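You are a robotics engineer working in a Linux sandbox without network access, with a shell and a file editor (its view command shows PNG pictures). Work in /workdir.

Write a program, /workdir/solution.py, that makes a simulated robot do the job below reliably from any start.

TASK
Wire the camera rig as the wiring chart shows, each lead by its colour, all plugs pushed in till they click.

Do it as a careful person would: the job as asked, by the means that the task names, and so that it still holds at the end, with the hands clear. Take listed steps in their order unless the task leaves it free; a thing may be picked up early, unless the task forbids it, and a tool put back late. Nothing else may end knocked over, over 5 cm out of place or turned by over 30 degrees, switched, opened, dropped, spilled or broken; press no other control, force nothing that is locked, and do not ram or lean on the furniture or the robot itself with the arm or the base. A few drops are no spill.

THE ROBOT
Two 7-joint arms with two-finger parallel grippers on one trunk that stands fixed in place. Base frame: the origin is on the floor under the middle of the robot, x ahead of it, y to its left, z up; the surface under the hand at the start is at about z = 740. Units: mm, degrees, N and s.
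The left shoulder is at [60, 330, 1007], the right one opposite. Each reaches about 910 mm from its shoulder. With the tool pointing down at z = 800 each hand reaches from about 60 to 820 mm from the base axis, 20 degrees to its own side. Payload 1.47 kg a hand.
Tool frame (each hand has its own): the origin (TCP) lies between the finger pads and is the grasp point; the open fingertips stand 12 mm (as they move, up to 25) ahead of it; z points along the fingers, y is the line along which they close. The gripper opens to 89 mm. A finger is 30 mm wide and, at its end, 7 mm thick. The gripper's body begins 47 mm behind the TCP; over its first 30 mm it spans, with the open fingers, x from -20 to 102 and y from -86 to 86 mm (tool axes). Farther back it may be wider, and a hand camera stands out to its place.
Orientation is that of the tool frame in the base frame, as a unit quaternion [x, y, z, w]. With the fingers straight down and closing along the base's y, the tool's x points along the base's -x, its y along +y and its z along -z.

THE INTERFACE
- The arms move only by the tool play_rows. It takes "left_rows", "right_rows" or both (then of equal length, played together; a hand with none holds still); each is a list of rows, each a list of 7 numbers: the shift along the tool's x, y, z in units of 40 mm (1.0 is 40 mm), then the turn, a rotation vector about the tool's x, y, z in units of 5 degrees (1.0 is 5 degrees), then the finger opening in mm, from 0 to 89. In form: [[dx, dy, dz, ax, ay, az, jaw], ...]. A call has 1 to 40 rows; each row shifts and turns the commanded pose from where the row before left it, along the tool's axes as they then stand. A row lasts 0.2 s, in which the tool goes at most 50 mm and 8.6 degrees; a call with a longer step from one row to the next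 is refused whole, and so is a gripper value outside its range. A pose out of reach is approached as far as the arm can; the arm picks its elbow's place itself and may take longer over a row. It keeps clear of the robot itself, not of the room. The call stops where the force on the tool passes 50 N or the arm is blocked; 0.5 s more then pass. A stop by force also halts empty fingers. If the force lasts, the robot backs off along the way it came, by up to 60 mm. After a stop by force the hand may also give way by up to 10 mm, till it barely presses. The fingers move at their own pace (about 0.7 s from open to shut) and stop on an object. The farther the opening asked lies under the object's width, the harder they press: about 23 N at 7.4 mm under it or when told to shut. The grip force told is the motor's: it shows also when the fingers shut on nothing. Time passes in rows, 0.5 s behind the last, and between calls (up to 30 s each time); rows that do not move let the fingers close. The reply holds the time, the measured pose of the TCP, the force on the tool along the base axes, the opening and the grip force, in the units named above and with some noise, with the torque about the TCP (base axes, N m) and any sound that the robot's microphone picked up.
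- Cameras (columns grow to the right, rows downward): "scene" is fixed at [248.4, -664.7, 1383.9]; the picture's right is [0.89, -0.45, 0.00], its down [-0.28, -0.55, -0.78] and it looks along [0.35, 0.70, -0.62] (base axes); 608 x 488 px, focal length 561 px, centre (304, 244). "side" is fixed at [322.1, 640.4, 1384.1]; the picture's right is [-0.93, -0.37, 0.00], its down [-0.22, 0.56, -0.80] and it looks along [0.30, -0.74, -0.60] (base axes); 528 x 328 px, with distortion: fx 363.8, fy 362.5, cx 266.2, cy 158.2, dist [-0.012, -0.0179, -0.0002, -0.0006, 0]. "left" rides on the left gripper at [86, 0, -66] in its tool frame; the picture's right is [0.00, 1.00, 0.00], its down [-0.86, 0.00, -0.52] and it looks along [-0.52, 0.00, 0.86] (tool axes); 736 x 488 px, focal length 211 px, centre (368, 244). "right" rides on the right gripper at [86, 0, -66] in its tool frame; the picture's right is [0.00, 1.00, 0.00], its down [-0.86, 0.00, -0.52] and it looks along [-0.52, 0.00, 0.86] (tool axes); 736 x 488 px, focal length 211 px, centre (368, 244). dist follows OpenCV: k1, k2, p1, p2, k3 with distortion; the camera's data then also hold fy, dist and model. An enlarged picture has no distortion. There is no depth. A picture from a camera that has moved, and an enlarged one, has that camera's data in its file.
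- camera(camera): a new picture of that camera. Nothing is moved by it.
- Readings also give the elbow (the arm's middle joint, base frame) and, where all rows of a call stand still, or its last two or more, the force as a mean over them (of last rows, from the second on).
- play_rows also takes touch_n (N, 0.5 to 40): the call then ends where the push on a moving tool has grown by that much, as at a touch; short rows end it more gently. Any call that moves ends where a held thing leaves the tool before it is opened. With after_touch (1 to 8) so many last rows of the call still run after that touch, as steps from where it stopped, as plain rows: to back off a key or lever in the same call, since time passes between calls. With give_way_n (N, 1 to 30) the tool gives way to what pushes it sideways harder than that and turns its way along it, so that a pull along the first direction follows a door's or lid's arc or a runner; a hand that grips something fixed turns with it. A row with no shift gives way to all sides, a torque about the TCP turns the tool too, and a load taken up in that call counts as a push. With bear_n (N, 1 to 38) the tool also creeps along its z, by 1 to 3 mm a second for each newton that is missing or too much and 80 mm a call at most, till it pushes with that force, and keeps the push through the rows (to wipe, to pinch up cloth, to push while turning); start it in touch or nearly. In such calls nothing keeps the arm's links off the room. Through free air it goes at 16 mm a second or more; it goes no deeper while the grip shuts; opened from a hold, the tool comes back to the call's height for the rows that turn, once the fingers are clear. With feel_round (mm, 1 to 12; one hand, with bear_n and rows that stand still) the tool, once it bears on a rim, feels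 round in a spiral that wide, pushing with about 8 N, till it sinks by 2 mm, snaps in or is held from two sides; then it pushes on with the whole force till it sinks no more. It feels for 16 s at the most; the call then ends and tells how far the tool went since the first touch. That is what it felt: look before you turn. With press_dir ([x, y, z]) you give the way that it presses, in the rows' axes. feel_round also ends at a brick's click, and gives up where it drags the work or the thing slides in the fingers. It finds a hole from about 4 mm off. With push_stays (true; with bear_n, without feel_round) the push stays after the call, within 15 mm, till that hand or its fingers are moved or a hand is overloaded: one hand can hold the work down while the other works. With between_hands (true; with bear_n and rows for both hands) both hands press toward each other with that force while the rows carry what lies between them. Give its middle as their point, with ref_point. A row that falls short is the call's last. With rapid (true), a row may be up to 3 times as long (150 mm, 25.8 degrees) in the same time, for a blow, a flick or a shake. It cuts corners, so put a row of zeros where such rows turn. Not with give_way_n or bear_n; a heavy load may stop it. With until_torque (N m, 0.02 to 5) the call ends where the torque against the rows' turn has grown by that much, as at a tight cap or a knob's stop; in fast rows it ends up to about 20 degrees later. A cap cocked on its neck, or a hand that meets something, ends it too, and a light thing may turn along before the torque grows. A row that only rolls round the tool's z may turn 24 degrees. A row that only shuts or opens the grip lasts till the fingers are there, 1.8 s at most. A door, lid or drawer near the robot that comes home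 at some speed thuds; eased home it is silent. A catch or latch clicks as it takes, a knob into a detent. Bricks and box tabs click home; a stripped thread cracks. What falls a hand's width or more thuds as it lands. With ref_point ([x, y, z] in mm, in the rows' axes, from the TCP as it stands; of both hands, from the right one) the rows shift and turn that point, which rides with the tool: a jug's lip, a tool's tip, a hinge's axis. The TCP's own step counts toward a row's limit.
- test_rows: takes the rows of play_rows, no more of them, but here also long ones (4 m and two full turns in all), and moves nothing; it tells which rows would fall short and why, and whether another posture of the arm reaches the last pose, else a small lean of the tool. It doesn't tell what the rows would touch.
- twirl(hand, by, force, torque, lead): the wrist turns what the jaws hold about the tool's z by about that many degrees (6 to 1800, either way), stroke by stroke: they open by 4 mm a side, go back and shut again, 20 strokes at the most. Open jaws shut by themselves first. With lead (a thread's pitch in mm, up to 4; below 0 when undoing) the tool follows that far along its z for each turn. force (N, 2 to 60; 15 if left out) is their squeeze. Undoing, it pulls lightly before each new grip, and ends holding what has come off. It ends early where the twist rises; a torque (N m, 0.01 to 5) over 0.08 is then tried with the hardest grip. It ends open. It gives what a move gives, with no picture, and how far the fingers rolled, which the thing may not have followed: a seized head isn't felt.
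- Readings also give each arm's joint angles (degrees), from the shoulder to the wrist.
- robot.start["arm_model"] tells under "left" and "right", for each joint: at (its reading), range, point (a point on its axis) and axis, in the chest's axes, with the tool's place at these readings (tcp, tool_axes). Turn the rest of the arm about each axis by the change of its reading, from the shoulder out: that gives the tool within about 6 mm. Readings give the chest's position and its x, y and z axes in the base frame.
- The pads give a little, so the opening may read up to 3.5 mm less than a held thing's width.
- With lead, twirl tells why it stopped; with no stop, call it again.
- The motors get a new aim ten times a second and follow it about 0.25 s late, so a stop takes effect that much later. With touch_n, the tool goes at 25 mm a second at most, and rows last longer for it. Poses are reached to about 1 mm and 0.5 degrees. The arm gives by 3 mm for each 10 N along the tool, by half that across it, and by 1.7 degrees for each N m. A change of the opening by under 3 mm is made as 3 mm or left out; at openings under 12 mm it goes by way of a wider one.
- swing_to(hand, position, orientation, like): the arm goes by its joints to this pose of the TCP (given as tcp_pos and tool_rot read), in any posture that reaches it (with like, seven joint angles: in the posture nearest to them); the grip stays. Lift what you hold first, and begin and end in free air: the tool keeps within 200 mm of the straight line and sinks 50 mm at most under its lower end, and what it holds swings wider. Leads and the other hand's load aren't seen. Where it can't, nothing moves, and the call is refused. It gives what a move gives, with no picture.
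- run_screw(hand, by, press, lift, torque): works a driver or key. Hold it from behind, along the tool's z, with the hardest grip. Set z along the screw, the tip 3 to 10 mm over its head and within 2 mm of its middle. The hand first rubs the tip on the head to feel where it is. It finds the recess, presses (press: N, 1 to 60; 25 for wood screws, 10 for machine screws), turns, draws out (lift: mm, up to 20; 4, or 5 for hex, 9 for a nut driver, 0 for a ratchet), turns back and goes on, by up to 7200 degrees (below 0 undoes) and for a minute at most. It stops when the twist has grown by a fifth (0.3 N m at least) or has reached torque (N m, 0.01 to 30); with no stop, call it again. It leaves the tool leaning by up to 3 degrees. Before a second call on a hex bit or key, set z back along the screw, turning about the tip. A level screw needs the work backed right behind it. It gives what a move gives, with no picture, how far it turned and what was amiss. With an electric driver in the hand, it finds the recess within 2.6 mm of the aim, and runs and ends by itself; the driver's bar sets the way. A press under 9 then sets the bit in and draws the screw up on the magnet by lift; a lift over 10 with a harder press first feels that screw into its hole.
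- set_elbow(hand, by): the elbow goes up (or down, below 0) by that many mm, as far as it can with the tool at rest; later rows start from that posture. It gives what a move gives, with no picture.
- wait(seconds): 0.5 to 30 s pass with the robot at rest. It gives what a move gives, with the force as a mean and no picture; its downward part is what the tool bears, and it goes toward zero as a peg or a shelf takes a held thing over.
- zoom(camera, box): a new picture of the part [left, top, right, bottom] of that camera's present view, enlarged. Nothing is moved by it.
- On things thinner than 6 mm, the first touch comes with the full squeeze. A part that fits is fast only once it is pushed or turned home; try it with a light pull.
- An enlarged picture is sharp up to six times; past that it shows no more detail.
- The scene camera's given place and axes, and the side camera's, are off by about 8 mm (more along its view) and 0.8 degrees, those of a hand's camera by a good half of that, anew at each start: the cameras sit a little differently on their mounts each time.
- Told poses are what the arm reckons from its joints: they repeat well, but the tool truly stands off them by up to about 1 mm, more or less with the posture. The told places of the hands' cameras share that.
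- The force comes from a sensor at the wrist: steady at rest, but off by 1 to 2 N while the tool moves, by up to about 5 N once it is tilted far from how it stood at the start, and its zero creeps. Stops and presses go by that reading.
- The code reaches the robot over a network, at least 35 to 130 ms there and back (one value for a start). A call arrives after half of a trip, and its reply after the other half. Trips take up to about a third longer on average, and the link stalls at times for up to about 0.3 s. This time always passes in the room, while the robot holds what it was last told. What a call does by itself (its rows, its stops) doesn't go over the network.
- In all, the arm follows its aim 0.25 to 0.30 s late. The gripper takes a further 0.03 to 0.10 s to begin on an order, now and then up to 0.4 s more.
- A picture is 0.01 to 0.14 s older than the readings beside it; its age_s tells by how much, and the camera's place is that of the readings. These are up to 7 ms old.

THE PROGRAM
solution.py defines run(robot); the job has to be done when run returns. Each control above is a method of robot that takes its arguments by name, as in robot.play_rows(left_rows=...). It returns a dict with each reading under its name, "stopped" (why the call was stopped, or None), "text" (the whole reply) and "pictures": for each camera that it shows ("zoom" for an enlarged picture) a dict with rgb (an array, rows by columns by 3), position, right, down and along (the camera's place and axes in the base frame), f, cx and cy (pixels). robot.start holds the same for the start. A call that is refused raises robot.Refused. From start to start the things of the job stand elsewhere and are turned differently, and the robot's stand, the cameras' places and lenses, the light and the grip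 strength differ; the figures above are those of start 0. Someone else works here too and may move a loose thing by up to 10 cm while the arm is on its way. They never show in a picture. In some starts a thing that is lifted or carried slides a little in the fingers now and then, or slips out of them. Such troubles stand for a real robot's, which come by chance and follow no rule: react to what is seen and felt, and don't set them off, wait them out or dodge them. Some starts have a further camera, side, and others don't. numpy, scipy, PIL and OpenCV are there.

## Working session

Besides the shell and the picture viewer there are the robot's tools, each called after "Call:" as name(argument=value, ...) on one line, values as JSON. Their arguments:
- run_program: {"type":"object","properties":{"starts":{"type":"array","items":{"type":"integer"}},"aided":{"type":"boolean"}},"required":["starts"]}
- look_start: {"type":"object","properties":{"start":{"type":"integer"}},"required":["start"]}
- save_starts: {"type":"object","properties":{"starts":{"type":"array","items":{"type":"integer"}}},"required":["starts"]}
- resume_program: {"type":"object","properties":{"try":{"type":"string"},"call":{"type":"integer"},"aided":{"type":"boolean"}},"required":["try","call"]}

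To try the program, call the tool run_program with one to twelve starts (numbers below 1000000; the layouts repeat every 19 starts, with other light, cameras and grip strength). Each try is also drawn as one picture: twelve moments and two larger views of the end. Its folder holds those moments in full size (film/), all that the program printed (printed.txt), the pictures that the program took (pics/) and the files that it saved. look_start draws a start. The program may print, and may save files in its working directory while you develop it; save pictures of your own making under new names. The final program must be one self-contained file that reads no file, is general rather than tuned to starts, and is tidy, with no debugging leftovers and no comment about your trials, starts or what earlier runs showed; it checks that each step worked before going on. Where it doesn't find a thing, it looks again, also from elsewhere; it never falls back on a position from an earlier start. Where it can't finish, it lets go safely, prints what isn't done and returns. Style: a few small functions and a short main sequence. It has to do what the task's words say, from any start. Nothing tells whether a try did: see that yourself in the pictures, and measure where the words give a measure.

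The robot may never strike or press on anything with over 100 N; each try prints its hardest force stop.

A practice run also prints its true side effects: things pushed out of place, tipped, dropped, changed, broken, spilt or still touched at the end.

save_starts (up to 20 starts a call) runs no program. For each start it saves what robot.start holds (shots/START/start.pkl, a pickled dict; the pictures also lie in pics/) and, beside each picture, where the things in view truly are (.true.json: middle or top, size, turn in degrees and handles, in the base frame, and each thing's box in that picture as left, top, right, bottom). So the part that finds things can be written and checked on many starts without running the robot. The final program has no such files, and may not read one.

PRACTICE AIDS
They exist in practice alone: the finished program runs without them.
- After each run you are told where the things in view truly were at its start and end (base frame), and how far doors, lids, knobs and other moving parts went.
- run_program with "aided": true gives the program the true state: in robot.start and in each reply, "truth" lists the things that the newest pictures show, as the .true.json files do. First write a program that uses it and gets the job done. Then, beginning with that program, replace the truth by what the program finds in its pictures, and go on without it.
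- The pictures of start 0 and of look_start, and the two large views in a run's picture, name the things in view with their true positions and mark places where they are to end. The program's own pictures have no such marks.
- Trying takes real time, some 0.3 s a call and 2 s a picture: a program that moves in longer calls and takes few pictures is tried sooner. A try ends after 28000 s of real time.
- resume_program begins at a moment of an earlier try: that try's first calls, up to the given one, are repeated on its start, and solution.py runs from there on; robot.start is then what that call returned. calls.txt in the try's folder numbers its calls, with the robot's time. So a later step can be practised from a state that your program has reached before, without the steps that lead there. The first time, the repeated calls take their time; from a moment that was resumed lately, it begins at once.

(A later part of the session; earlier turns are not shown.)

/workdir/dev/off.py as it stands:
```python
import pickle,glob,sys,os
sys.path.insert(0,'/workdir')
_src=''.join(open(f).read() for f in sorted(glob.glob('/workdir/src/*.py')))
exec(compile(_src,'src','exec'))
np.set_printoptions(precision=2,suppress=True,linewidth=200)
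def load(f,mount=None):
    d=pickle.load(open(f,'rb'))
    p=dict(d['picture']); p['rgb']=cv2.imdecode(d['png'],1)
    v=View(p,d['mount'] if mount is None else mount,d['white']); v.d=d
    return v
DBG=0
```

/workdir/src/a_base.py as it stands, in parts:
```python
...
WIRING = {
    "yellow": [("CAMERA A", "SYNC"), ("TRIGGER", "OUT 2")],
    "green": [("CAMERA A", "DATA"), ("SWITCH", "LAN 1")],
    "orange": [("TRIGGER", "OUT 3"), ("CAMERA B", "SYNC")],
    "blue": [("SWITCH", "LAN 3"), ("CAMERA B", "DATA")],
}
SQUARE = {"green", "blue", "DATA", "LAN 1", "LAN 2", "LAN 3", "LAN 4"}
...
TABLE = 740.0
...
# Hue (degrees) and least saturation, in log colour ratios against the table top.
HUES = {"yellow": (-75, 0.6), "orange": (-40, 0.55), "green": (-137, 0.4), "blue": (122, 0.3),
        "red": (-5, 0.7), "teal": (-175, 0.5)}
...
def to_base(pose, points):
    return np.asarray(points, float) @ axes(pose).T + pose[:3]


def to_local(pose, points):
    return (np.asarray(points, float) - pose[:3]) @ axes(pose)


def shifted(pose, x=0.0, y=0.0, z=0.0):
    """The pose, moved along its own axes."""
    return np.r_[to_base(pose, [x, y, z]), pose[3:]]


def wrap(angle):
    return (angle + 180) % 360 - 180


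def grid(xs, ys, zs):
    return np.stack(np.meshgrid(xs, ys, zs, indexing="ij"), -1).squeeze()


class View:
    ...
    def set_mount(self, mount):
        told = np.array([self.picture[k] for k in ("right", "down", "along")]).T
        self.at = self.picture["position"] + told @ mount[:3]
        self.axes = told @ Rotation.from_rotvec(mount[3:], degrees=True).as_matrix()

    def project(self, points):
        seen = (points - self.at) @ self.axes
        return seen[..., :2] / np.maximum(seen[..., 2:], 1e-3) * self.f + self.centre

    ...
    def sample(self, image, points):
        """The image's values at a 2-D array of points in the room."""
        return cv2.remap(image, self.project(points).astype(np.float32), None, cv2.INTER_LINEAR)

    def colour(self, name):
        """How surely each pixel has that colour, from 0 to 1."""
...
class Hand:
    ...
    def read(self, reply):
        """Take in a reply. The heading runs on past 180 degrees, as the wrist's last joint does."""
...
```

```bash
cd /workdir; sed -i '/if DBG: print/d; /hand.dbg = fit/d' src/b_rig.py
cat > src/c_plugs.py <<'E'


# ---------------------------------------------------------------- finding the plugs
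# A plug's own origin is the middle of its body's front face.

def rod(back, front, back_radius, front_radius):
    turn = np.radians(np.arange(0, 360, 15))
    return np.array([[x, r * np.cos(a), r * np.sin(a)] for x, r in ((back, back_radius), (front, front_radius))
                     for a in turn])


def block(xs, ys, zs):
    return grid(xs, ys, zs).reshape(-1, 3).astype(float)


BOOT = rod(-38, -26, 2.9, 4.2)
BODY = {False: rod(-26, 0, 6.5, 6.5), True: block([-26, 0], [-6.9, 6.9], [-5.8, 5.8])}
NOSE = {False: rod(0, 14, 1.75, 1.75), True: block([0, 13], [-5.85, 5.85], [-4, 4])}
LATCH = block([-13.8, -0.8], [-2.5, 2.5], [5.8, 7])
LYING_HEIGHT = TABLE + 6.4


def sight_plugs(view, colour, low, high, pixel):
    """Rough poses of what looks like a lying plug of that colour in a rectangle, with scores, best first."""
    xs, ys = np.arange(low[0], high[0], pixel), np.arange(low[1], high[1], pixel)
    blurred = cv2.GaussianBlur(view.colour(colour), (0, 0), 0.4 * pixel * view.f / (view.at[2] - TABLE))
    plan = view.sample(blurred, grid(xs, ys, [LYING_HEIGHT]))
    headings = np.arange(-180, 180, 7.5)
    around = np.arange(-int(34 / pixel), int(34 / pixel) + 1) * pixel
    scores = []
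    for heading in headings:
        x, y, _ = np.moveaxis(to_local(np.array([0, 0, 0, heading, 0, 0]), grid(around, around, [0])), -1, 0)
        y = np.abs(y)
        body = (np.abs(x) < 12) & (y < 6) & ~((colour in SQUARE) & (x > -1) & (y < 3))
        parts = [(1.0, body), (-0.6, (np.abs(x) < 12) & (y > 10) & (y < 15)),
                 (0.3, (x > -30) & (x < -15) & (y < 2.5)), (-0.4, (x > 16) & (x < 27) & (y < 5))]
        scores.append(cv2.filter2D(plan, -1, sum(weight * part / part.sum() for weight, part in parts)))
    best, which, found = np.max(scores, 0), np.argmax(scores, 0), []
    while best.max() > 0.7 and len(found) < 6:
        i, j = np.unravel_index(best.argmax(), best.shape)
        found.append((best[i, j], shifted(np.array([xs[i], ys[j], LYING_HEIGHT, headings[which[i, j]], 0, 0]), 13)))
        cv2.circle(best, (int(j), int(i)), int(17 / pixel), 0, -1)
    return found


def draw(view, parts, corner, size):
    """A picture of convex parts, each with its shade, the last on top."""
    image = np.zeros(size[::-1], np.uint8)
    for points, shade in parts:
        hull = cv2.convexHull(np.round((view.project(points) - corner) * 64).astype(np.int32))
        cv2.fillConvexPoly(image, hull, shade, cv2.LINE_AA, 6)
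    return image.astype(np.float32) / 255


def plug_parts(view, pose, square):
    """What a plug shows to a camera: its coloured parts bright, its nose and its latch dark."""
    eye = to_local(pose, view.at)
    parts = [(BOOT, 255), (BODY[square], 255)]
    parts.insert(2 if eye[0] > 0 else 0, (NOSE[square], 0))
    if square and eye[2] > 0:
        parts.append((LATCH, 0))
    return [(to_base(pose, points), shade) for points, shade in parts]


def fit_plug(views, colour, guess, leeway, hidden=()):
    """The plug's pose that best explains the views, and the share of its picture left unexplained.

    `leeway` tells how far each number may stray from the guess; `hidden` are solids that may cover it.
    """
    square, crops = colour in SQUARE, []
    room = to_base(guess, block([-36, 10], [-13, 13], [-9, 9]))
    for view in views:
        corner = np.floor(view.project(room).min(0))
        size = np.clip(view.project(room).max(0) - corner, 8, 900).astype(int)
        seen = cv2.warpAffine(view.colour(colour), np.c_[np.eye(2), -corner], size)
        counts = draw(view, [(room, 255)] + [(solid, 0) for solid in hidden], corner, size)
        crops.append((view, corner, size, seen, counts, view.f / np.linalg.norm(view.at - guess[:3])))

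    def misses(pose, blur):
        terms = []
        for view, corner, size, seen, counts, scale in crops:
            error = (draw(view, plug_parts(view, pose, square), corner, size) - seen) * counts
            step = max(int(blur * scale), 1)
            terms.append(cv2.GaussianBlur(error, (0, 0), blur * scale)[::step, ::step].ravel() * step / scale)
        return np.concatenate(terms)

    pose, steps = guess.copy(), np.array([0.4, 0.4, 0.6, 1.5, 2, 4])
    for blur in (3, 3, 2, 1.2, 1.2, 0.7, 0.7, 0.7):
        error = misses(pose, blur)
        slopes = np.array([(misses(pose + d, blur) - misses(pose - d, blur)) / 2 / d.sum() for d in np.diag(steps)]).T
        weight = 1 / np.sqrt(1 + (error / blur / 0.3) ** 2)
        pose -= np.linalg.lstsq(np.r_[slopes * weight[:, None], np.diag(1 / leeway)],
                                np.r_[error * weight, (pose - guess) / leeway], rcond=None)[0]
    return pose, np.sum(misses(pose, 0.7) ** 2) / len(views) / (26 * 13)
E
cat > dev/t_plug.py <<'E'
exec(open('/workdir/dev/off.py').read())
import time,json
M={3:([2.81,1.76,1.8,-0.02,0.03,-0.08],[1.36,1.94,4.73,0.27,-0.02,-0.02]),7:([4.21,0.23,-8.03,0.2,0.03,-0.1],[-0.83,-1.01,5.85,-0.53,-0.33,-0.36]),12:([0.55,-1.12,2.81,0.34,-0.06,-0.16],[3.78,2.82,-0.08,0.2,0.09,0.12]),15:([-2.64,-0.97,-7.22,-0.19,0,0.22],[4.04,-6.84,4.28,-0.29,0.22,-0.44])}
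ims=[]
for s in (3,7,12,15):
    V=[load(f) for f in sorted(glob.glob(f'runs/007_start{s}/v*.pkl'))]
    for v in V: v.set_mount(np.array(M[s][v.d['hand']=='right']))
    T=pickle.load(open(f'shots/{s}/start.pkl','rb')).get('truth')
    ov=[i for i,v in enumerate(V) if i>0 and not v.d['args'][0]]
    for i in ov:
        v=V[i]
        for col in WIRING:
            t=time.time(); F=sight_plugs(v,col,(330,-480),(715,480),1.5)
            tr=[(np.array(x['centre']),x['yaw']+90) for x in v.d['truth'] if x['name']==col+' plug']
            def err(p):
                if not tr: return ''
                c,h=min(tr,key=lambda q:np.linalg.norm(q[0]-p[:3])); return np.r_[shifted(p,-12)[:3]-c,wrap(p[3]-h)].round(0)
            print(s,i+1,col,[(round(float(a),2),str(err(p))) for a,p in F],round(time.time()-t,2))
        for j,col in zip((1,3),['yellow','blue'] if v.d['hand']=='left' else ['green','orange']):
            if i+j+1>=len(V) or len(V[i+j].d['args'][0])<2 or V[i+j].d['pose'][4]>5: continue
            a,b=V[i+j],V[i+j+1]; c=a.d['args'][0][0]
            for col in WIRING:
                F=sight_plugs(a,col,c[:2]-15,c[:2]+15,0.7)
                if not F: continue
                tr=[(np.array(x['centre']),x['yaw']+90) for x in a.d['truth'] if x['name']==col+' plug']
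                t=time.time(); p,q=fit_plug([a,b],col,F[0][1],np.array([10,10,5,20,10,30 if col in SQUARE else .01]))
                print('   close',col,round(F[0][0],2),err(F[0][1]),'fit',p,round(q,3),err(p),round(time.time()-t,2))
                for w in (a,b):
                    im=w.rgb.astype(np.uint8).copy()
                    for pts,sh in plug_parts(w,p,col in SQUARE):
                        cv2.polylines(im,[cv2.convexHull(np.round(w.project(pts)*16).astype(np.int32))],True,(255,0,255),1,cv2.LINE_AA,4)
                    u=w.project(shifted(p,-12)[:3]); ims.append(cv2.getRectSubPix(im,(140,220),tuple(map(float,u))))
while len(ims)%8: ims.append(ims[0]*0)
cv2.imwrite('v/m.png',cv2.resize(np.vstack([np.hstack(ims[i:i+8]) for i in range(0,len(ims),8)])[:,:,::-1],None,fx=1.4,fy=1.4))
E
python dev/t_plug.py
```

```text
3 10 yellow [(1.28, '[-2. -1.  0. -2.]'), (1.23, '[-1.  1.  0. -2.]'), (0.99, '[   1.   17.    0. -167.]'), (0.9, '[   0.   19.    0. -167.]'), (0.72, '[  9.  32.   0. 170.]'), (0.71, '[ -2. -16.   0.  13.]')] 0.47
3 10 green [(1.05, '[ 2. -5.  0. -0.]'), (1.04, '[   7.  -18.    0. -164.]'), (0.93, '[-3. -1.  0.  0.]'), (0.91, '[  10.  -22.    0. -166.]')] 0.41
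3 10 orange [(1.19, '[-1. -0.  0. -2.]'), (1.16, '[-2. -2.  0. -2.]'), (0.96, '[  -0.   16.    0. -174.]'), (0.92, '[  2.  18.   0. 171.]')] 0.39
3 10 blue [(1.03, '[-1. -5.  0.  2.]'), (0.93, '[ 1. -6.  0. -3.]'), (0.93, '[   9.  -21.    0. -164.]'), (0.78, '[   9.  -22.    0. -160.]')] 0.39
   close yellow 1.1 [ 3. 11.  0. 28.] fit [ 619.25  120.69  740.05 -103.28    2.58   -0.  ] 0.22 [ 0.  3. -5. -0.] 0.11
   close blue 1.18 [-1. -3.  0. -3.] fit [525.99  39.05 746.83 107.89   0.93  -1.25] 0.036 [-0. -1.  1. -0.] 0.09
3 23 yellow [(1.26, '[-1. -1.  0. -2.]'), (1.24, '[-1. -2.  0. -2.]'), (0.97, '[   1.   17.    0. -167.]'), (0.96, '[  5.  16.   0. 170.]'), (0.8, '[ 18. 261.   0. 103.]'), (0.74, '[ 34. 245.   0.  58.]')] 0.43
3 23 green [(1.14, '[ 2. -4.  0. -0.]'), (1.12, '[ 3. -6.  0. -7.]'), (1.02, '[  10.  -20.    0. -166.]'), (1.01, '[  12.  -22.    0. -164.]'), (0.77, '[-11.   5.   0.  16.]'), (0.72, '[  18.  -35.    0. -173.]')] 0.39
3 23 orange [(1.25, '[-1. -2.  0. -2.]'), (1.24, '[-1. -2.  0. -2.]'), (0.96, '[  -1.   18.    0. -166.]'), (0.96, '[  4.  16.   0. 164.]'), (0.79, '[ 14. 270.   0.  96.]'), (0.75, '[ 36. 266.   0. -84.]')] 0.38
3 23 blue [(1.14, '[ 2. -6.  0. -3.]'), (1.1, '[ 2. -5.  0. -6.]'), (1.0, '[  11.  -21.    0. -164.]'), (0.92, '[  11.  -22.    0. -160.]'), (0.72, '[  86. -256.    0.  159.]'), (0.71, '[  86. -216.    0.  -21.]')] 0.39
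   close green 1.14 [-1. -2.  0. -8.] fit [589.62 -37.64 748.68 112.61   1.76  -1.87] 0.018 [-1. -1.  3. -0.] 0.09
   close orange 1.05 [ 3. 13.  0. 21.] fit [512.14 123.33 740.94 -95.88   2.6   -0.  ] 0.217 [ 1.  3. -5.  0.] 0.1
7 10 yellow [(1.27, '[-1.  3.  0.  1.]'), (1.25, '[-0.  2.  0.  1.]'), (0.94, '[ -2.  20.   0. 166.]'), (0.93, '[ -3.  21.   0. 166.]'), (0.71, '[  2. -14.   0.  -6.]')] 0.42
7 10 green [(1.09, '[   2.  -18.    0. -166.]'), (1.09, '[ 1. -4.  0.  0.]'), (1.02, '[-1.  0.  0. -1.]'), (0.99, '[   3.  -22.    0. -165.]'), (0.77, '[ -10. -270.    0.  -91.]'), (0.77, '[ -4. -36.   0. 164.]')] 0.38
7 10 orange [(1.17, '[-0.  1.  0.  2.]'), (1.17, '[0. 2. 0. 2.]'), (0.93, '[  -3.   20.    0. -170.]'), (0.92, '[  -4.   19.    0. -170.]')] 0.39
7 10 blue [(1.03, '[ 2. -3.  0. -1.]'), (1.0, '[ 3. -3.  0. -1.]'), (0.82, '[  14.  -18.    0. -158.]'), (0.79, '[ 10. -21.   0. 164.]')] 0.39
   close yellow 1.18 [-2.  4.  0. -6.] fit [597.58  49.64 744.39 -76.28   5.27  -0.  ] 0.039 [-1.  2. -1. -0.] 0.08
   close blue 1.14 [2. 2. 0. 6.] fit [518.4  -71.95 745.65 120.31   2.63  -2.22] 0.025 [ 1.  3.  0. -1.] 0.09
7 23 yellow [(1.29, '[0. 1. 0. 1.]'), (1.27, '[-0.  2.  0.  1.]'), (0.99, '[ -3.  20.   0. 166.]'), (0.98, '[ -2.  20.   0. 166.]'), (0.7, '[  2. -16.   0. -14.]')] 0.42
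7 23 green [(1.14, '[ 2. -5.  0.  0.]'), (1.11, '[   5.  -21.    0. -166.]'), (1.06, '[ 2. -3.  0. -1.]'), (1.04, '[   4.  -23.    0. -165.]'), (0.79, '[ -1. -38.   0. 164.]'), (0.77, '[   7. -266.    0.  -54.]')] 0.39
7 23 orange [(1.24, '[0. 1. 0. 2.]'), (1.24, '[-0.  1.  0.  2.]'), (0.94, '[  0.  20.   0. 168.]'), (0.92, '[  -4.   19.    0. -170.]')] 0.39
7 23 blue [(1.13, '[ 2. -3.  0. -1.]'), (1.09, '[ 3. -4.  0. -1.]'), (0.91, '[  14.  -18.    0. -158.]'), (0.84, '[  15.  -19.    0. -158.]')] 0.39
   close green 1.1 [ 0. -1.  0.  8.] fit [ 626.07 -147.14  746.62   90.14    5.     -3.36] 0.026 [ 0. -0.  2.  0.] 0.09
   close orange 1.11 [-0.  3.  0.  2.] fit [453.58   1.   745.87 -85.16   6.56   0.  ] 0.022 [-0.  1.  1. -0.] 0.08
12 10 yellow [(1.26, '[ 0. -3.  0.  2.]'), (1.23, '[ 2. -1.  0.  2.]'), (1.0, '[ 10.  14.   0. 168.]'), (0.93, '[ 12.  16.   0. 168.]'), (0.83, '[ 82. 104.   0. 152.]'), (0.8, '[123. 239.   0. 168.]')] 0.4
12 10 green [(1.17, '[ 2. -8.  0. -3.]'), (1.15, '[ 2. -7.  0. -3.]'), (1.0, '[   5.  -26.    0. -160.]'), (0.96, '[   4.  -25.    0. -160.]'), (0.79, '[  -2. -280.    0.  -93.]'), (0.76, '[-11.   4.   0.  34.]')] 0.39
12 10 orange [(1.24, '[ 0. -1.  0. -2.]'), (1.22, '[-0. -1.  0. -2.]'), (0.96, '[  8.  15.   0. 170.]'), (0.95, '[   5.   17.    0. -168.]'), (0.73, '[ 76. 268.   0. 110.]'), (0.71, '[ 96. 253.   0. -70.]')] 0.4
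12 10 blue [(0.83, '[ -2. -15.   0.   3.]'), (0.78, '[ -26. -277.    0.  -87.]'), (0.7, '[   0. -281.    0.  108.]')] 0.4
   close yellow 1.07 [-1. -2.  0. -5.] fit [ 582.86   81.58  744.58 -115.43    4.56   -0.  ] 0.014 [ 1. -1. -0. -0.] 0.09
   close blue 1.16 [ 1. -4.  0. -4.] fit [480.98 -85.42 749.52  86.37  -0.7   -0.31] 0.11 [ 1. -1.  3. -1.] 0.1
12 23 yellow [(1.24, '[0. 2. 0. 2.]'), (1.23, '[-1. -1.  0.  2.]'), (0.99, '[  9.  16.   0. 168.]'), (0.93, '[ 10.  18.   0. 168.]'), (0.84, '[ 82. 119.   0. 160.]'), (0.79, '[125. 257.   0. 168.]')] 0.39
12 23 green [(1.23, '[ 2. -2.  0. -3.]'), (1.19, '[ 2. -3.  0. -3.]'), (1.01, '[   5.  -21.    0. -160.]'), (1.0, '[   4.  -21.    0. -160.]'), (0.76, '[   5.  -37.    0. -168.]'), (0.74, '[-10.  10.   0.  34.]')] 0.39
12 23 orange [(1.25, '[-1.  0.  0. -2.]'), (1.23, '[-0.  2.  0. -2.]'), (0.98, '[   4.   18.    0. -168.]'), (0.95, '[   5.   20.    0. -168.]'), (0.76, '[ 73. 268.   0. 110.]'), (0.73, '[ 94. 253.   0. -70.]')] 0.4
12 23 blue [(1.04, '[ 1. -3.  0. -4.]'), (1.0, '[-0. -5.  0.  3.]'), (0.89, '[   2.  -21.    0. -162.]'), (0.78, '[ -4. -23.   0. 160.]')] 0.39
   close green 1.13 [-0. -1.  0.  4.] fit [590.81 -61.12 745.4   92.51   3.62  -2.15] 0.026 [-1. -0.  0. -0.] 0.09
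   close orange 1.12 [ 3. 11.  0. 28.] fit [ 441.79   68.13  741.55 -109.2     4.17   -0.  ] 0.184 [ 1.  2. -4.  1.] 0.1
15 10 yellow [(1.26, '[ 0.  1.  0. -0.]'), (1.23, '[ 1.  1.  0. -0.]'), (0.97, '[  -5.   19.    0. -166.]'), (0.94, '[  -4.   19.    0. -166.]')] 0.4
15 10 green [(1.14, '[ 2. -4.  0. -1.]'), (1.1, '[ 2. -3.  0. -1.]'), (1.03, '[  11.  -20.    0. -158.]'), (0.99, '[   9.  -22.    0. -166.]'), (0.78, '[  15.  -36.    0. -174.]'), (0.75, '[-10.   9.   0.  22.]')] 0.41
15 10 orange [(1.19, '[0. 2. 0. 3.]'), (1.17, '[1. 0. 0. 3.]'), (0.93, '[ -2.  18.   0. 168.]'), (0.92, '[ -2.  20.   0. 168.]')] 0.42
15 10 blue [(1.08, '[-2. -4.  0.  2.]'), (1.06, '[-2. -4.  0.  2.]'), (0.87, '[  -7.  -22.    0. -162.]'), (0.85, '[-12. -21.   0. 160.]')] 0.42
   close yellow 1.13 [ 1.  4.  0. -0.] fit [591.39  97.26 744.21 -82.15   5.8    0.  ] 0.031 [ 1.  1. -1. -0.] 0.08
   close blue 1.1 [-0. -1.  0. 10.] fit [477.04  36.91 746.87  65.26   3.33  -1.29] 0.024 [0. 0. 2. 0.] 0.1
15 23 yellow [(1.28, '[ 0.  2.  0. -0.]'), (1.26, '[ 1.  2.  0. -0.]'), (1.02, '[ -1.  20.   0. 164.]'), (0.99, '[ -1.  20.   0. 164.]'), (0.81, '[-48. 272.   0.  82.]'), (0.76, '[-26. 278.   0. -98.]')] 0.41
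15 23 green [(1.15, '[ 2. -1.  0. -1.]'), (1.1, '[ 2. -2.  0. -1.]'), (1.04, '[  10.  -18.    0. -166.]'), (1.03, '[   9.  -19.    0. -166.]'), (0.83, '[-10.  10.   0.  22.]'), (0.79, '[  16.  -44.    0. -174.]')] 0.41
15 23 orange [(1.24, '[0. 2. 0. 3.]'), (1.2, '[1. 0. 0. 3.]'), (0.98, '[ -2.  18.   0. 168.]'), (0.97, '[ -2.  20.   0. 168.]'), (0.81, '[-64. 266.   0.  78.]'), (0.79, '[ -42.  276.    0. -102.]')] 0.43
15 23 blue [(1.2, '[-1.  0.  0.  2.]'), (1.2, '[-0.  0.  0.  2.]'), (0.98, '[-11. -16.   0. 160.]'), (0.96, '[-10. -16.   0. 160.]'), (0.72, '[-18. -31.   0. 168.]'), (0.72, '[-18. -31.   0. 168.]')] 0.42
   close green 1.1 [-1. -0.  0. -1.] fit [624.49   1.34 746.05 106.59   4.18  -1.46] 0.026 [-1.  2.  1.  1.] 0.1
   close orange 1.09 [ -3.   9.   0. -20.] fit [483.65 102.61 742.19 -77.96   6.41  -0.  ] 0.117 [-1.  1. -2.  0.] 0.11
```

View /workdir/v/m.png

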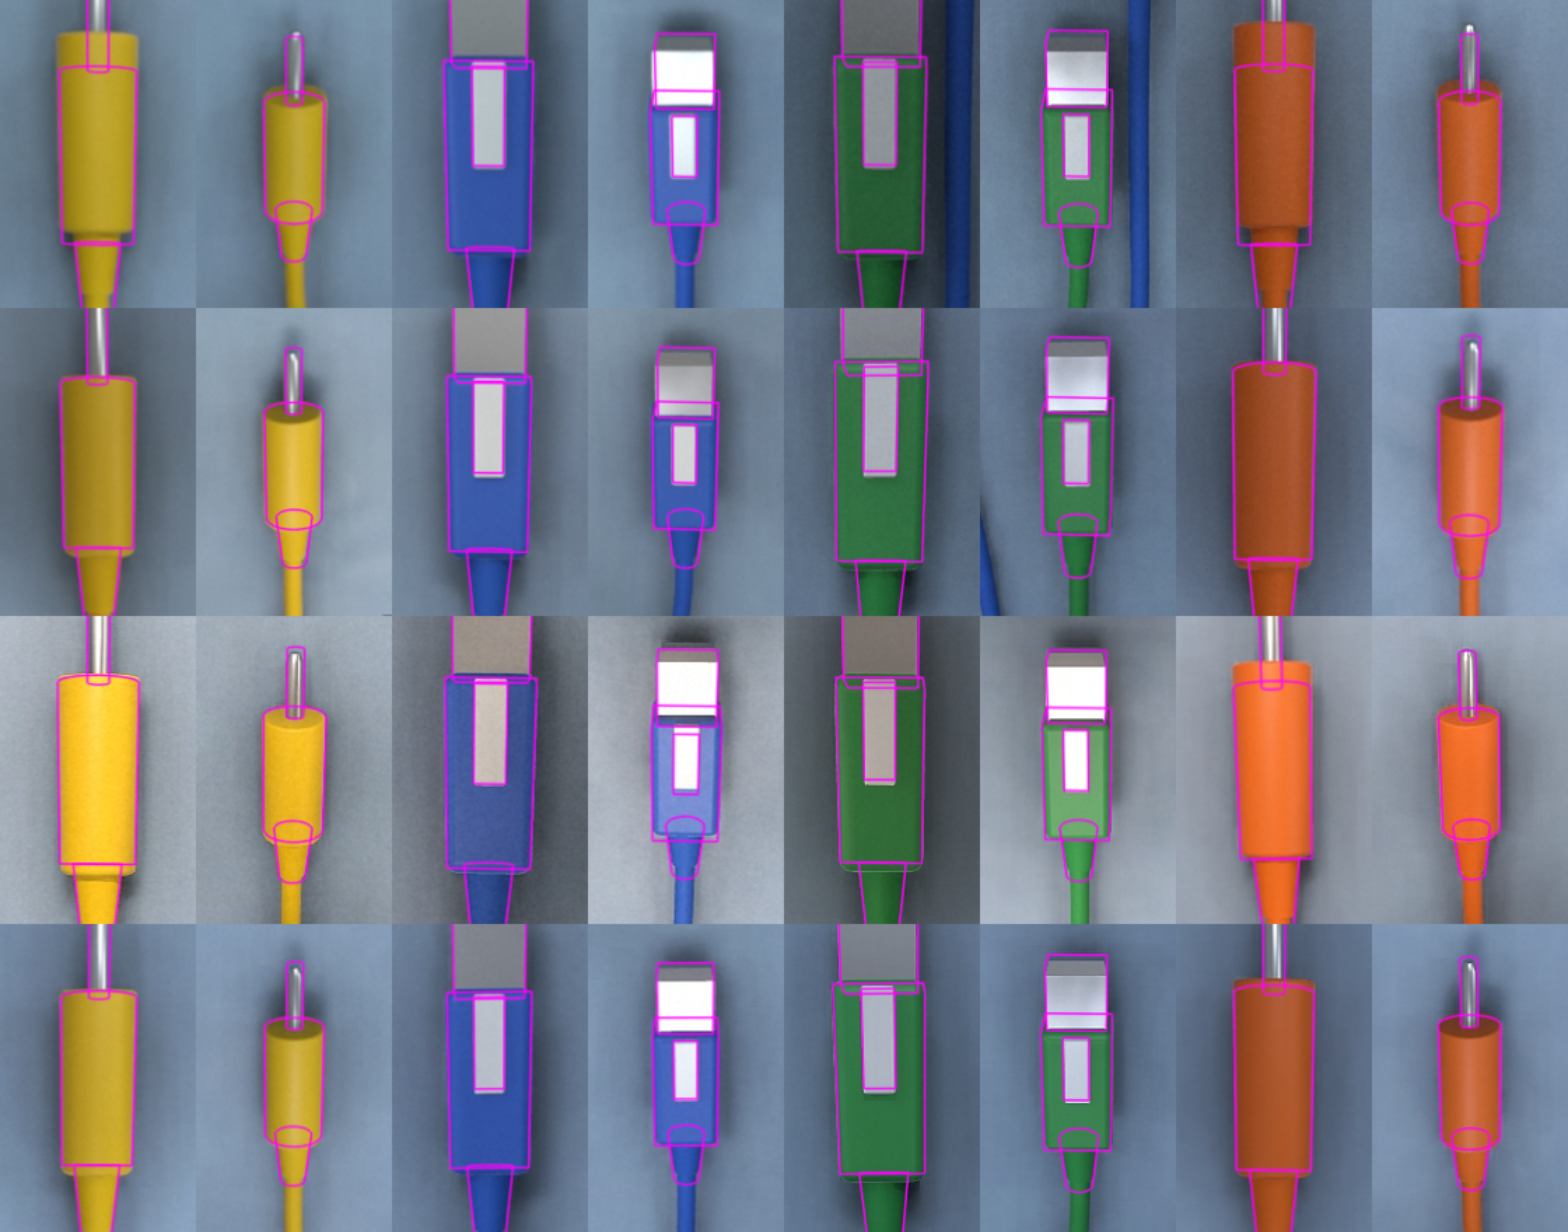

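```bash
cd /workdir; cat > dev/t_col.py <<'E'
exec(open('/workdir/dev/off.py').read())
rows=[]
for s in (3,7,12,15):
    r=[]
    for k,col in ((10,'blue'),(13,'blue'),(14,'blue'),(23,'green')):
        v=load(f'runs/007_start{s}/v{k:03d}.pkl')
        print(s,k,v.white,np.median(v.rgb[100:280,220:520],(0,1)))
        sl=np.s_[40:280,300:680] if k in(10,23) else np.s_[80:320,200:580]
        r.append(np.vstack([v.rgb[sl],np.dstack([v.colour(col)[sl]*255]*3)]))
    rows.append(np.hstack(r))
cv2.imwrite('v/m.png',np.vstack(rows)[:,:,::-1].astype(np.uint8))
E
python dev/t_col.py
```

```text
3 10 [103. 126. 146.] [116. 140. 162.]
3 13 [103. 126. 146.] [ 95. 115. 140.]
3 14 [103. 126. 146.] [111. 135. 161.]
3 23 [109. 131. 154.] [115. 137. 161.]
7 10 [126. 143. 160.] [143. 162. 179.]
7 13 [126. 143. 160.] [120. 138. 156.]
7 14 [126. 143. 160.] [117. 135. 154.]
7 23 [110. 131. 157.] [113. 133. 158.]
12 10 [140. 151. 162.] [150. 159. 170.]
12 13 [140. 151. 162.] [118. 127. 139.]
12 14 [140. 151. 162.] [154. 162. 174.]
12 23 [149. 159. 173.] [159. 169. 183.]
15 10 [136. 159. 187.] [132. 154. 181.]
15 13 [136. 159. 187.] [110. 129. 155.]
15 14 [136. 159. 187.] [120. 142. 170.]
15 23 [118. 142. 171.] [120. 143. 172.]
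```

View /workdir/v/m.png

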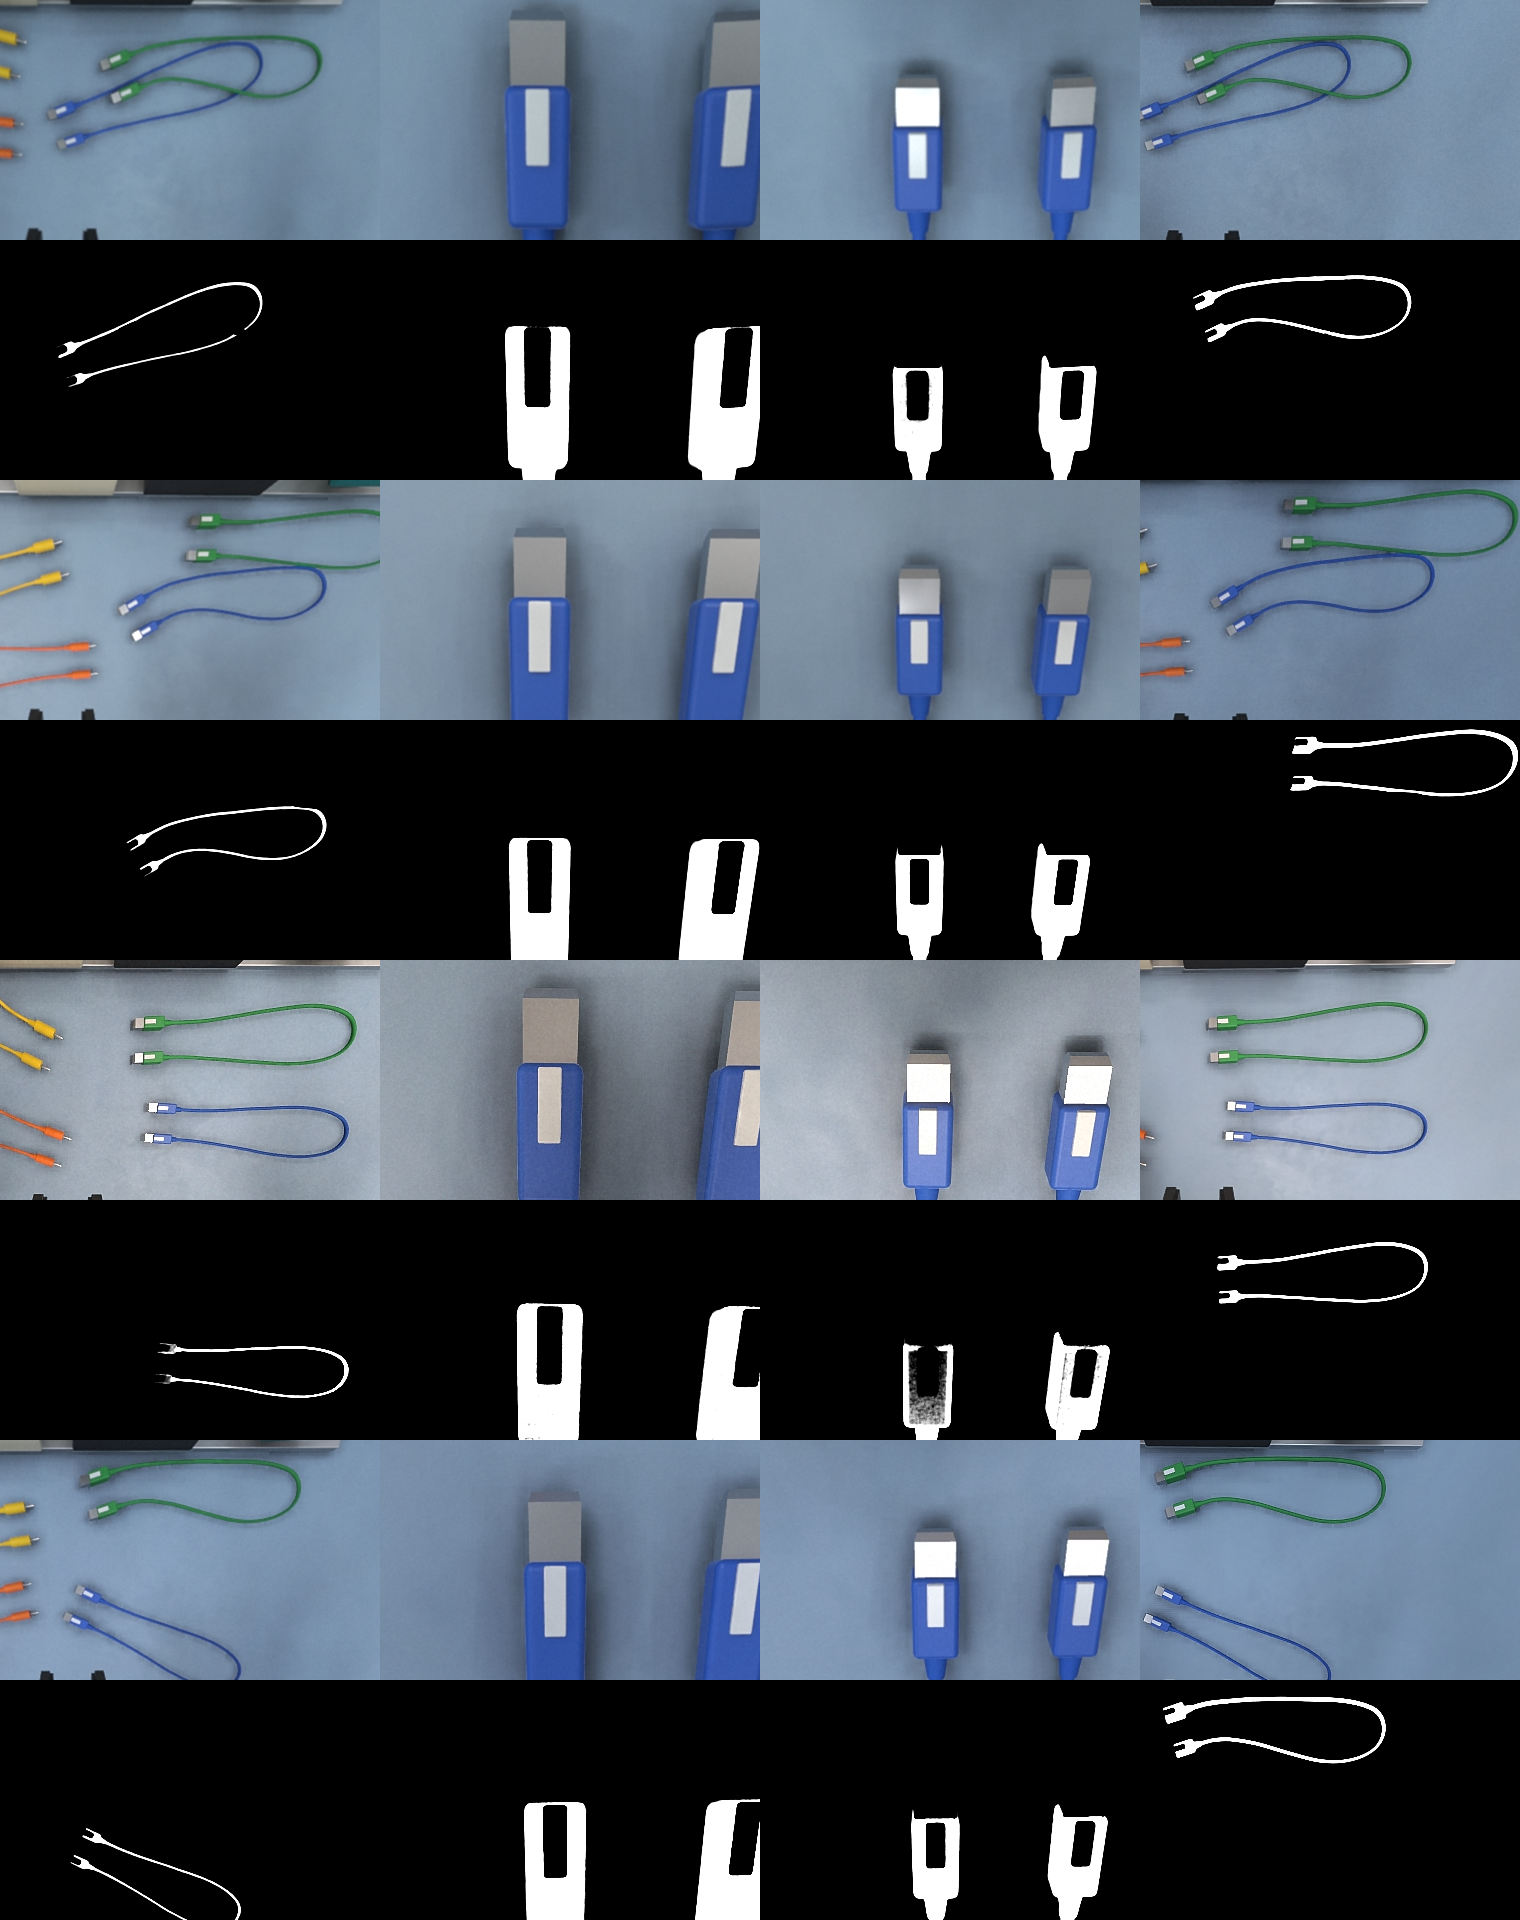

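```bash
cd /workdir; python - <<'E'
s=open('src/c_plugs.py').read()
old=s[s.index('def sight_plugs'):s.index('def draw')]
new='''def sight_plugs(view, colour, low, high, pixel):
    """Rough poses of what looks like a lying plug of that colour in a rectangle, with scores, best first."""
    rim = int(36 / pixel)
    xs, ys = (np.arange(a - rim * pixel, b + rim * pixel, pixel) for a, b in zip(low, high))
    plan = view.sample(view.colour(colour), grid(xs, ys, [LYING_HEIGHT]))
    headings, around, scores = np.arange(-180, 180, 7.5), np.arange(-rim, rim + 1) * pixel, []
    for heading in headings:
        x, y, _ = np.moveaxis(to_local(np.array([0, 0, 0, heading, 0, 0]), grid(around, around, [0])), -1, 0)
        y = np.abs(y)
        sides, flanks = (np.abs(x) < 12) & (y > 3) & (y < 6.5), (np.abs(x) < 12) & (y > 10) & (y < 15)
        tail, neck = (x > -34) & (x < -15) & (y < 2), (x > -34) & (x < -18) & (y > 6) & (y < 9)
        parts = [(1.0, sides), (-0.6, flanks), (0.4, tail), (-0.3, neck), (-0.6, (x > 16) & (x < 28) & (y < 3))]
        scores.append(cv2.filter2D(plan, -1, sum(weight * part / part.sum() for weight, part in parts)))
    scores = np.array(scores)[:, rim:-rim, rim:-rim]
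    best, which, found = scores.max(0), scores.argmax(0), []
    while best.max() > 0.7 and len(found) < 4:
        i, j = np.unravel_index(best.argmax(), best.shape)
        middle = np.array([xs[rim + i], ys[rim + j], LYING_HEIGHT, headings[which[i, j]], 0, 0])
        found.append((best[i, j], shifted(middle, 13)))
        x, y, _ = np.moveaxis(to_local(middle, grid(xs[rim:-rim], ys[rim:-rim], [0])), -1, 0)
        best[(np.abs(x + 5) < 30) & (np.abs(y) < 11)] = 0
    return found


'''
s=s.replace(old,new); open('src/c_plugs.py','w').write(s)
E
sed -i 's/"blue": (122, 0.3)/"blue": (122, 0.22)/' src/a_base.py; python dev/t_plug.py
```

```text
3 10 yellow [(1.35, '[-2. -1.  0. -2.]'), (1.23, '[-1.  1.  0. -2.]'), (0.83, '[   2.   46.    0. -167.]'), (0.76, '[   5.   86.    0. -160.]')] 0.53
3 10 green [(1.11, '[ 0. -4.  0. -0.]'), (1.07, '[-1. -4.  0.  0.]'), (0.76, '[ 10. -46.   0. 166.]'), (0.74, '[   8. -142.    0.  -46.]')] 0.48
3 10 orange [(1.11, '[-1. -0.  0. -2.]'), (1.09, '[-2. -2.  0. -2.]')] 0.47
3 10 blue [(1.12, '[-1. -6.  0.  2.]'), (1.0, '[  2. -10.   0.  -3.]'), (0.79, '[  71. -192.    0.    2.]'), (0.78, '[  21.  -48.    0. -171.]')] 0.47
   close yellow 1.32 [-1. -2.  0. -2.] fit [ 618.3   117.01  744.73 -103.45    3.63   -0.  ] 0.016 [-1. -0. -1. -0.] 0.08
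   close blue 1.3 [-1. -1.  0. -3.] fit [526.13  38.99 746.76 107.61   1.85  -2.38] 0.028 [-0. -1.  1. -0.] 0.09
3 23 yellow [(1.33, '[-1. -1.  0. -2.]'), (1.26, '[-1. -2.  0. -2.]'), (0.8, '[   5.   77.    0. -160.]'), (0.8, '[   2.   40.    0. -167.]')] 0.47
3 23 green [(1.21, '[ 2. -2.  0. -0.]'), (1.16, '[ 3. -4.  0. -7.]'), (0.8, '[  32. -151.    0.  -30.]'), (0.79, '[ 13. -52.   0. 166.]')] 0.48
3 23 orange [(1.28, '[-1. -2.  0. -2.]'), (1.25, '[-1. -2.  0. -2.]'), (0.74, '[  8.  40.   0. 171.]'), (0.72, '[ 30. 214.   0.  -2.]')] 0.47
3 23 blue [(1.23, '[ 2. -6.  0. -3.]'), (1.18, '[ 1. -5.  0.  2.]'), (0.82, '[  74. -197.    0.    2.]'), (0.81, '[  22.  -50.    0. -171.]')] 0.48
   close green 1.4 [-1. -0.  0. -0.] fit [589.56 -37.52 748.77 112.63   0.09  -1.88] 0.014 [-1. -1.  3. -0.] 0.09
   close blue 0.76 [ 33. -97.   0. 174.] fit [611.67 -69.28 740.6  -75.04 -12.68   5.71] 0.777 [  37. -101.   -8.  174.] 0.09
   close orange 1.34 [ 0. -3.  0. -2.] fit [511.64 118.78 745.15 -95.82   5.74  -0.  ] 0.01 [ 1. -1.  0.  0.] 0.09
7 10 yellow [(1.32, '[-1.  3.  0.  1.]'), (1.27, '[-0.  2.  0.  1.]'), (0.74, '[ -15.   39.    0. -172.]'), (0.71, '[ -14.   38.    0. -172.]')] 0.49
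7 10 green [(1.15, '[ 0. -3.  0. -1.]'), (1.14, '[ 1. -2.  0.  0.]'), (0.79, '[   4.  -53.    0. -174.]'), (0.75, '[   6. -222.    0.   -1.]')] 0.48
7 10 orange [(1.08, '[0. 2. 0. 2.]'), (1.07, '[-0.  3.  0.  2.]')] 0.47
7 10 blue [(1.16, '[ 2. -3.  0. -1.]'), (1.09, '[ 3. -4.  0. -1.]'), (0.79, '[ 74. -90.   0. -16.]'), (0.78, '[  22. -110.    0.  -31.]')] 0.47
   close yellow 1.32 [-1.  3.  0.  1.] fit [597.6   49.59 744.27 -76.28   5.07  -0.  ] 0.028 [-1.  2. -1. -0.] 0.08
   close blue 1.39 [ 1.  3.  0. -1.] fit [518.53 -72.06 745.58 120.19   4.48  -3.1 ] 0.018 [ 2.  3.  1. -1.] 0.08
7 23 yellow [(1.36, '[0. 1. 0. 1.]'), (1.33, '[-0.  2.  0.  1.]'), (0.8, '[ -8.  48.   0. 174.]'), (0.79, '[ -14.   39.    0. -172.]')] 0.5
7 23 green [(1.22, '[ 2. -5.  0.  0.]'), (1.17, '[ 2. -6.  0. -1.]'), (0.82, '[ -3. -53.   0. 172.]'), (0.77, '[   7.  -69.    0. -174.]')] 0.49
7 23 orange [(1.23, '[0. 1. 0. 2.]'), (1.23, '[-0.  1.  0.  2.]'), (0.73, '[ -0.  66.   0. 168.]'), (0.7, '[  -9.   43.    0. -170.]')] 0.49
7 23 blue [(1.25, '[ 2. -3.  0. -1.]'), (1.2, '[ 3. -4.  0. -1.]'), (0.81, '[ 21. -50.   0. 164.]'), (0.79, '[  80. -133.    0.  -16.]')] 0.5
   close green 1.4 [-0. -1.  0.  0.] fit [ 625.39 -146.97  746.87   91.1     3.4     2.67] 0.025 [-0.  0.  2.  1.] 0.09
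   close orange 1.31 [-0. -1.  0.  2.] fit [453.62   0.7  746.53 -85.1    3.12   0.  ] 0.013 [-0.  1.  1. -0.] 0.09
12 10 yellow [(1.32, '[ 0. -3.  0.  2.]'), (1.26, '[ 2. -1.  0.  2.]'), (0.87, '[ 87. 107.   0. 152.]'), (0.85, '[126. 238.   0. 160.]')] 0.5
12 10 green [(1.27, '[ 2. -6.  0. -3.]'), (1.24, '[ 2. -6.  0. -3.]'), (0.79, '[ -2. -57.   0. 170.]'), (0.77, '[  16. -216.    0.  170.]')] 0.47
12 10 orange [(1.27, '[ 0. -1.  0. -2.]'), (1.23, '[-0. -1.  0. -2.]'), (0.75, '[ 20.  38.   0. 170.]'), (0.72, '[ 18.  32.   0. 170.]')] 0.47
12 10 blue [(0.94, '[-1. -9.  0.  3.]'), (0.79, '[   2.  -53.    0. -170.]'), (0.79, '[  2. -89.   0.  -4.]'), (0.78, '[ -2. -14.   0.   3.]')] 0.47
   close yellow 1.28 [ 1. -2.  0.  2.] fit [ 582.89   81.61  744.54 -115.39    5.07   -0.  ] 0.014 [ 1. -1. -0. -0.] 0.09
   close blue 1.33 [ 1. -0.  0.  3.] fit [481.   -85.12 749.53  86.43  -2.95  -0.34] 0.062 [ 1. -1.  3. -1.] 0.09
12 23 yellow [(1.27, '[0. 2. 0. 2.]'), (1.24, '[-1. -1.  0.  2.]'), (0.88, '[ 86. 119.   0.  -5.]'), (0.85, '[69. 99.  0. -5.]')] 0.47
12 23 green [(1.33, '[ 2. -1.  0. -3.]'), (1.28, '[ 2. -2.  0. -3.]'), (0.8, '[ -2. -53.   0. 170.]'), (0.8, '[ -3. -49.   0. 170.]')] 0.47
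12 23 orange [(1.29, '[-1.  0.  0. -2.]'), (1.26, '[-0.  3.  0. -2.]'), (0.74, '[  13.   53.    0. -168.]'), (0.74, '[ 18.  39.   0. 170.]')] 0.46
12 23 blue [(1.16, '[ 0. -2.  0.  3.]'), (1.13, '[-0. -2.  0.  3.]'), (0.8, '[   2.  -51.    0. -170.]'), (0.78, '[  2. -75.   0.  -4.]')] 0.46
   close green 1.35 [-1.  1.  0. -3.] fit [590.81 -60.95 745.71  92.47   1.74  -2.21] 0.016 [-1.  0.  0. -1.] 0.09
   close orange 1.26 [-1. -1.  0. -2.] fit [ 441.01   66.11  744.39 -109.14    5.32   -0.  ] 0.012 [-0.  0. -0.  1.] 0.08
15 10 yellow [(1.33, '[ 0.  1.  0. -0.]'), (1.25, '[ 1.  1.  0. -0.]'), (0.74, '[ -11.   43.    0. -173.]')] 0.47
15 10 green [(1.21, '[ 2. -2.  0. -1.]'), (1.17, '[ 4. -5.  0. -1.]'), (0.84, '[  8. -53.   0. 164.]'), (0.81, '[ 21. -74.   0. 179.]')] 0.46
15 10 orange [(1.17, '[0. 2. 0. 3.]'), (1.1, '[1. 0. 0. 3.]')] 0.47
15 10 blue [(1.19, '[-2. -4.  0.  2.]'), (1.17, '[-2. -4.  0.  2.]'), (0.79, '[ -17.  -49.    0. -170.]'), (0.78, '[-27. -46.   0. 168.]')] 0.5
   close yellow 1.35 [ 1.  3.  0. -0.] fit [591.39  97.22 744.37 -82.16   5.44   0.  ] 0.028 [ 1.  1. -0. -0.] 0.08
   close blue 1.36 [0. 1. 0. 2.] fit [476.64  37.18 746.97  65.96   2.97   3.14] 0.016 [-0.  0.  2.  1.] 0.09
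15 23 yellow [(1.38, '[ 0.  2.  0. -0.]'), (1.34, '[ 1.  2.  0. -0.]'), (0.78, '[ -11.   46.    0. -173.]'), (0.77, '[ -12.   49.    0. -166.]')] 0.5
15 23 green [(1.24, '[ 2.  1.  0. -1.]'), (1.15, '[ 4. -0.  0. -8.]'), (0.85, '[  8. -50.   0. 164.]'), (0.83, '[  66. -167.    0.  -24.]')] 0.49
15 23 orange [(1.25, '[0. 2. 0. 3.]'), (1.21, '[1. 0. 0. 3.]'), (0.76, '[ -14.   45.    0. -170.]'), (0.75, '[ -14.   44.    0. -170.]')] 0.49
15 23 blue [(1.33, '[-2. -3.  0.  2.]'), (1.32, '[-2. -3.  0.  2.]'), (0.81, '[ -18.  -49.    0. -170.]'), (0.81, '[-35. -61.   0. 168.]')] 0.49
   close green 1.37 [-2.  3.  0. -1.] fit [624.4    1.63 746.39 106.57   1.38  -1.51] 0.015 [-1.  2.  1.  1.] 0.09
   close orange 1.27 [-0. -1.  0.  3.] fit [483.78 101.92 743.29 -77.93   6.38  -0.  ] 0.012 [-1.  1. -1.  0.] 0.09
```

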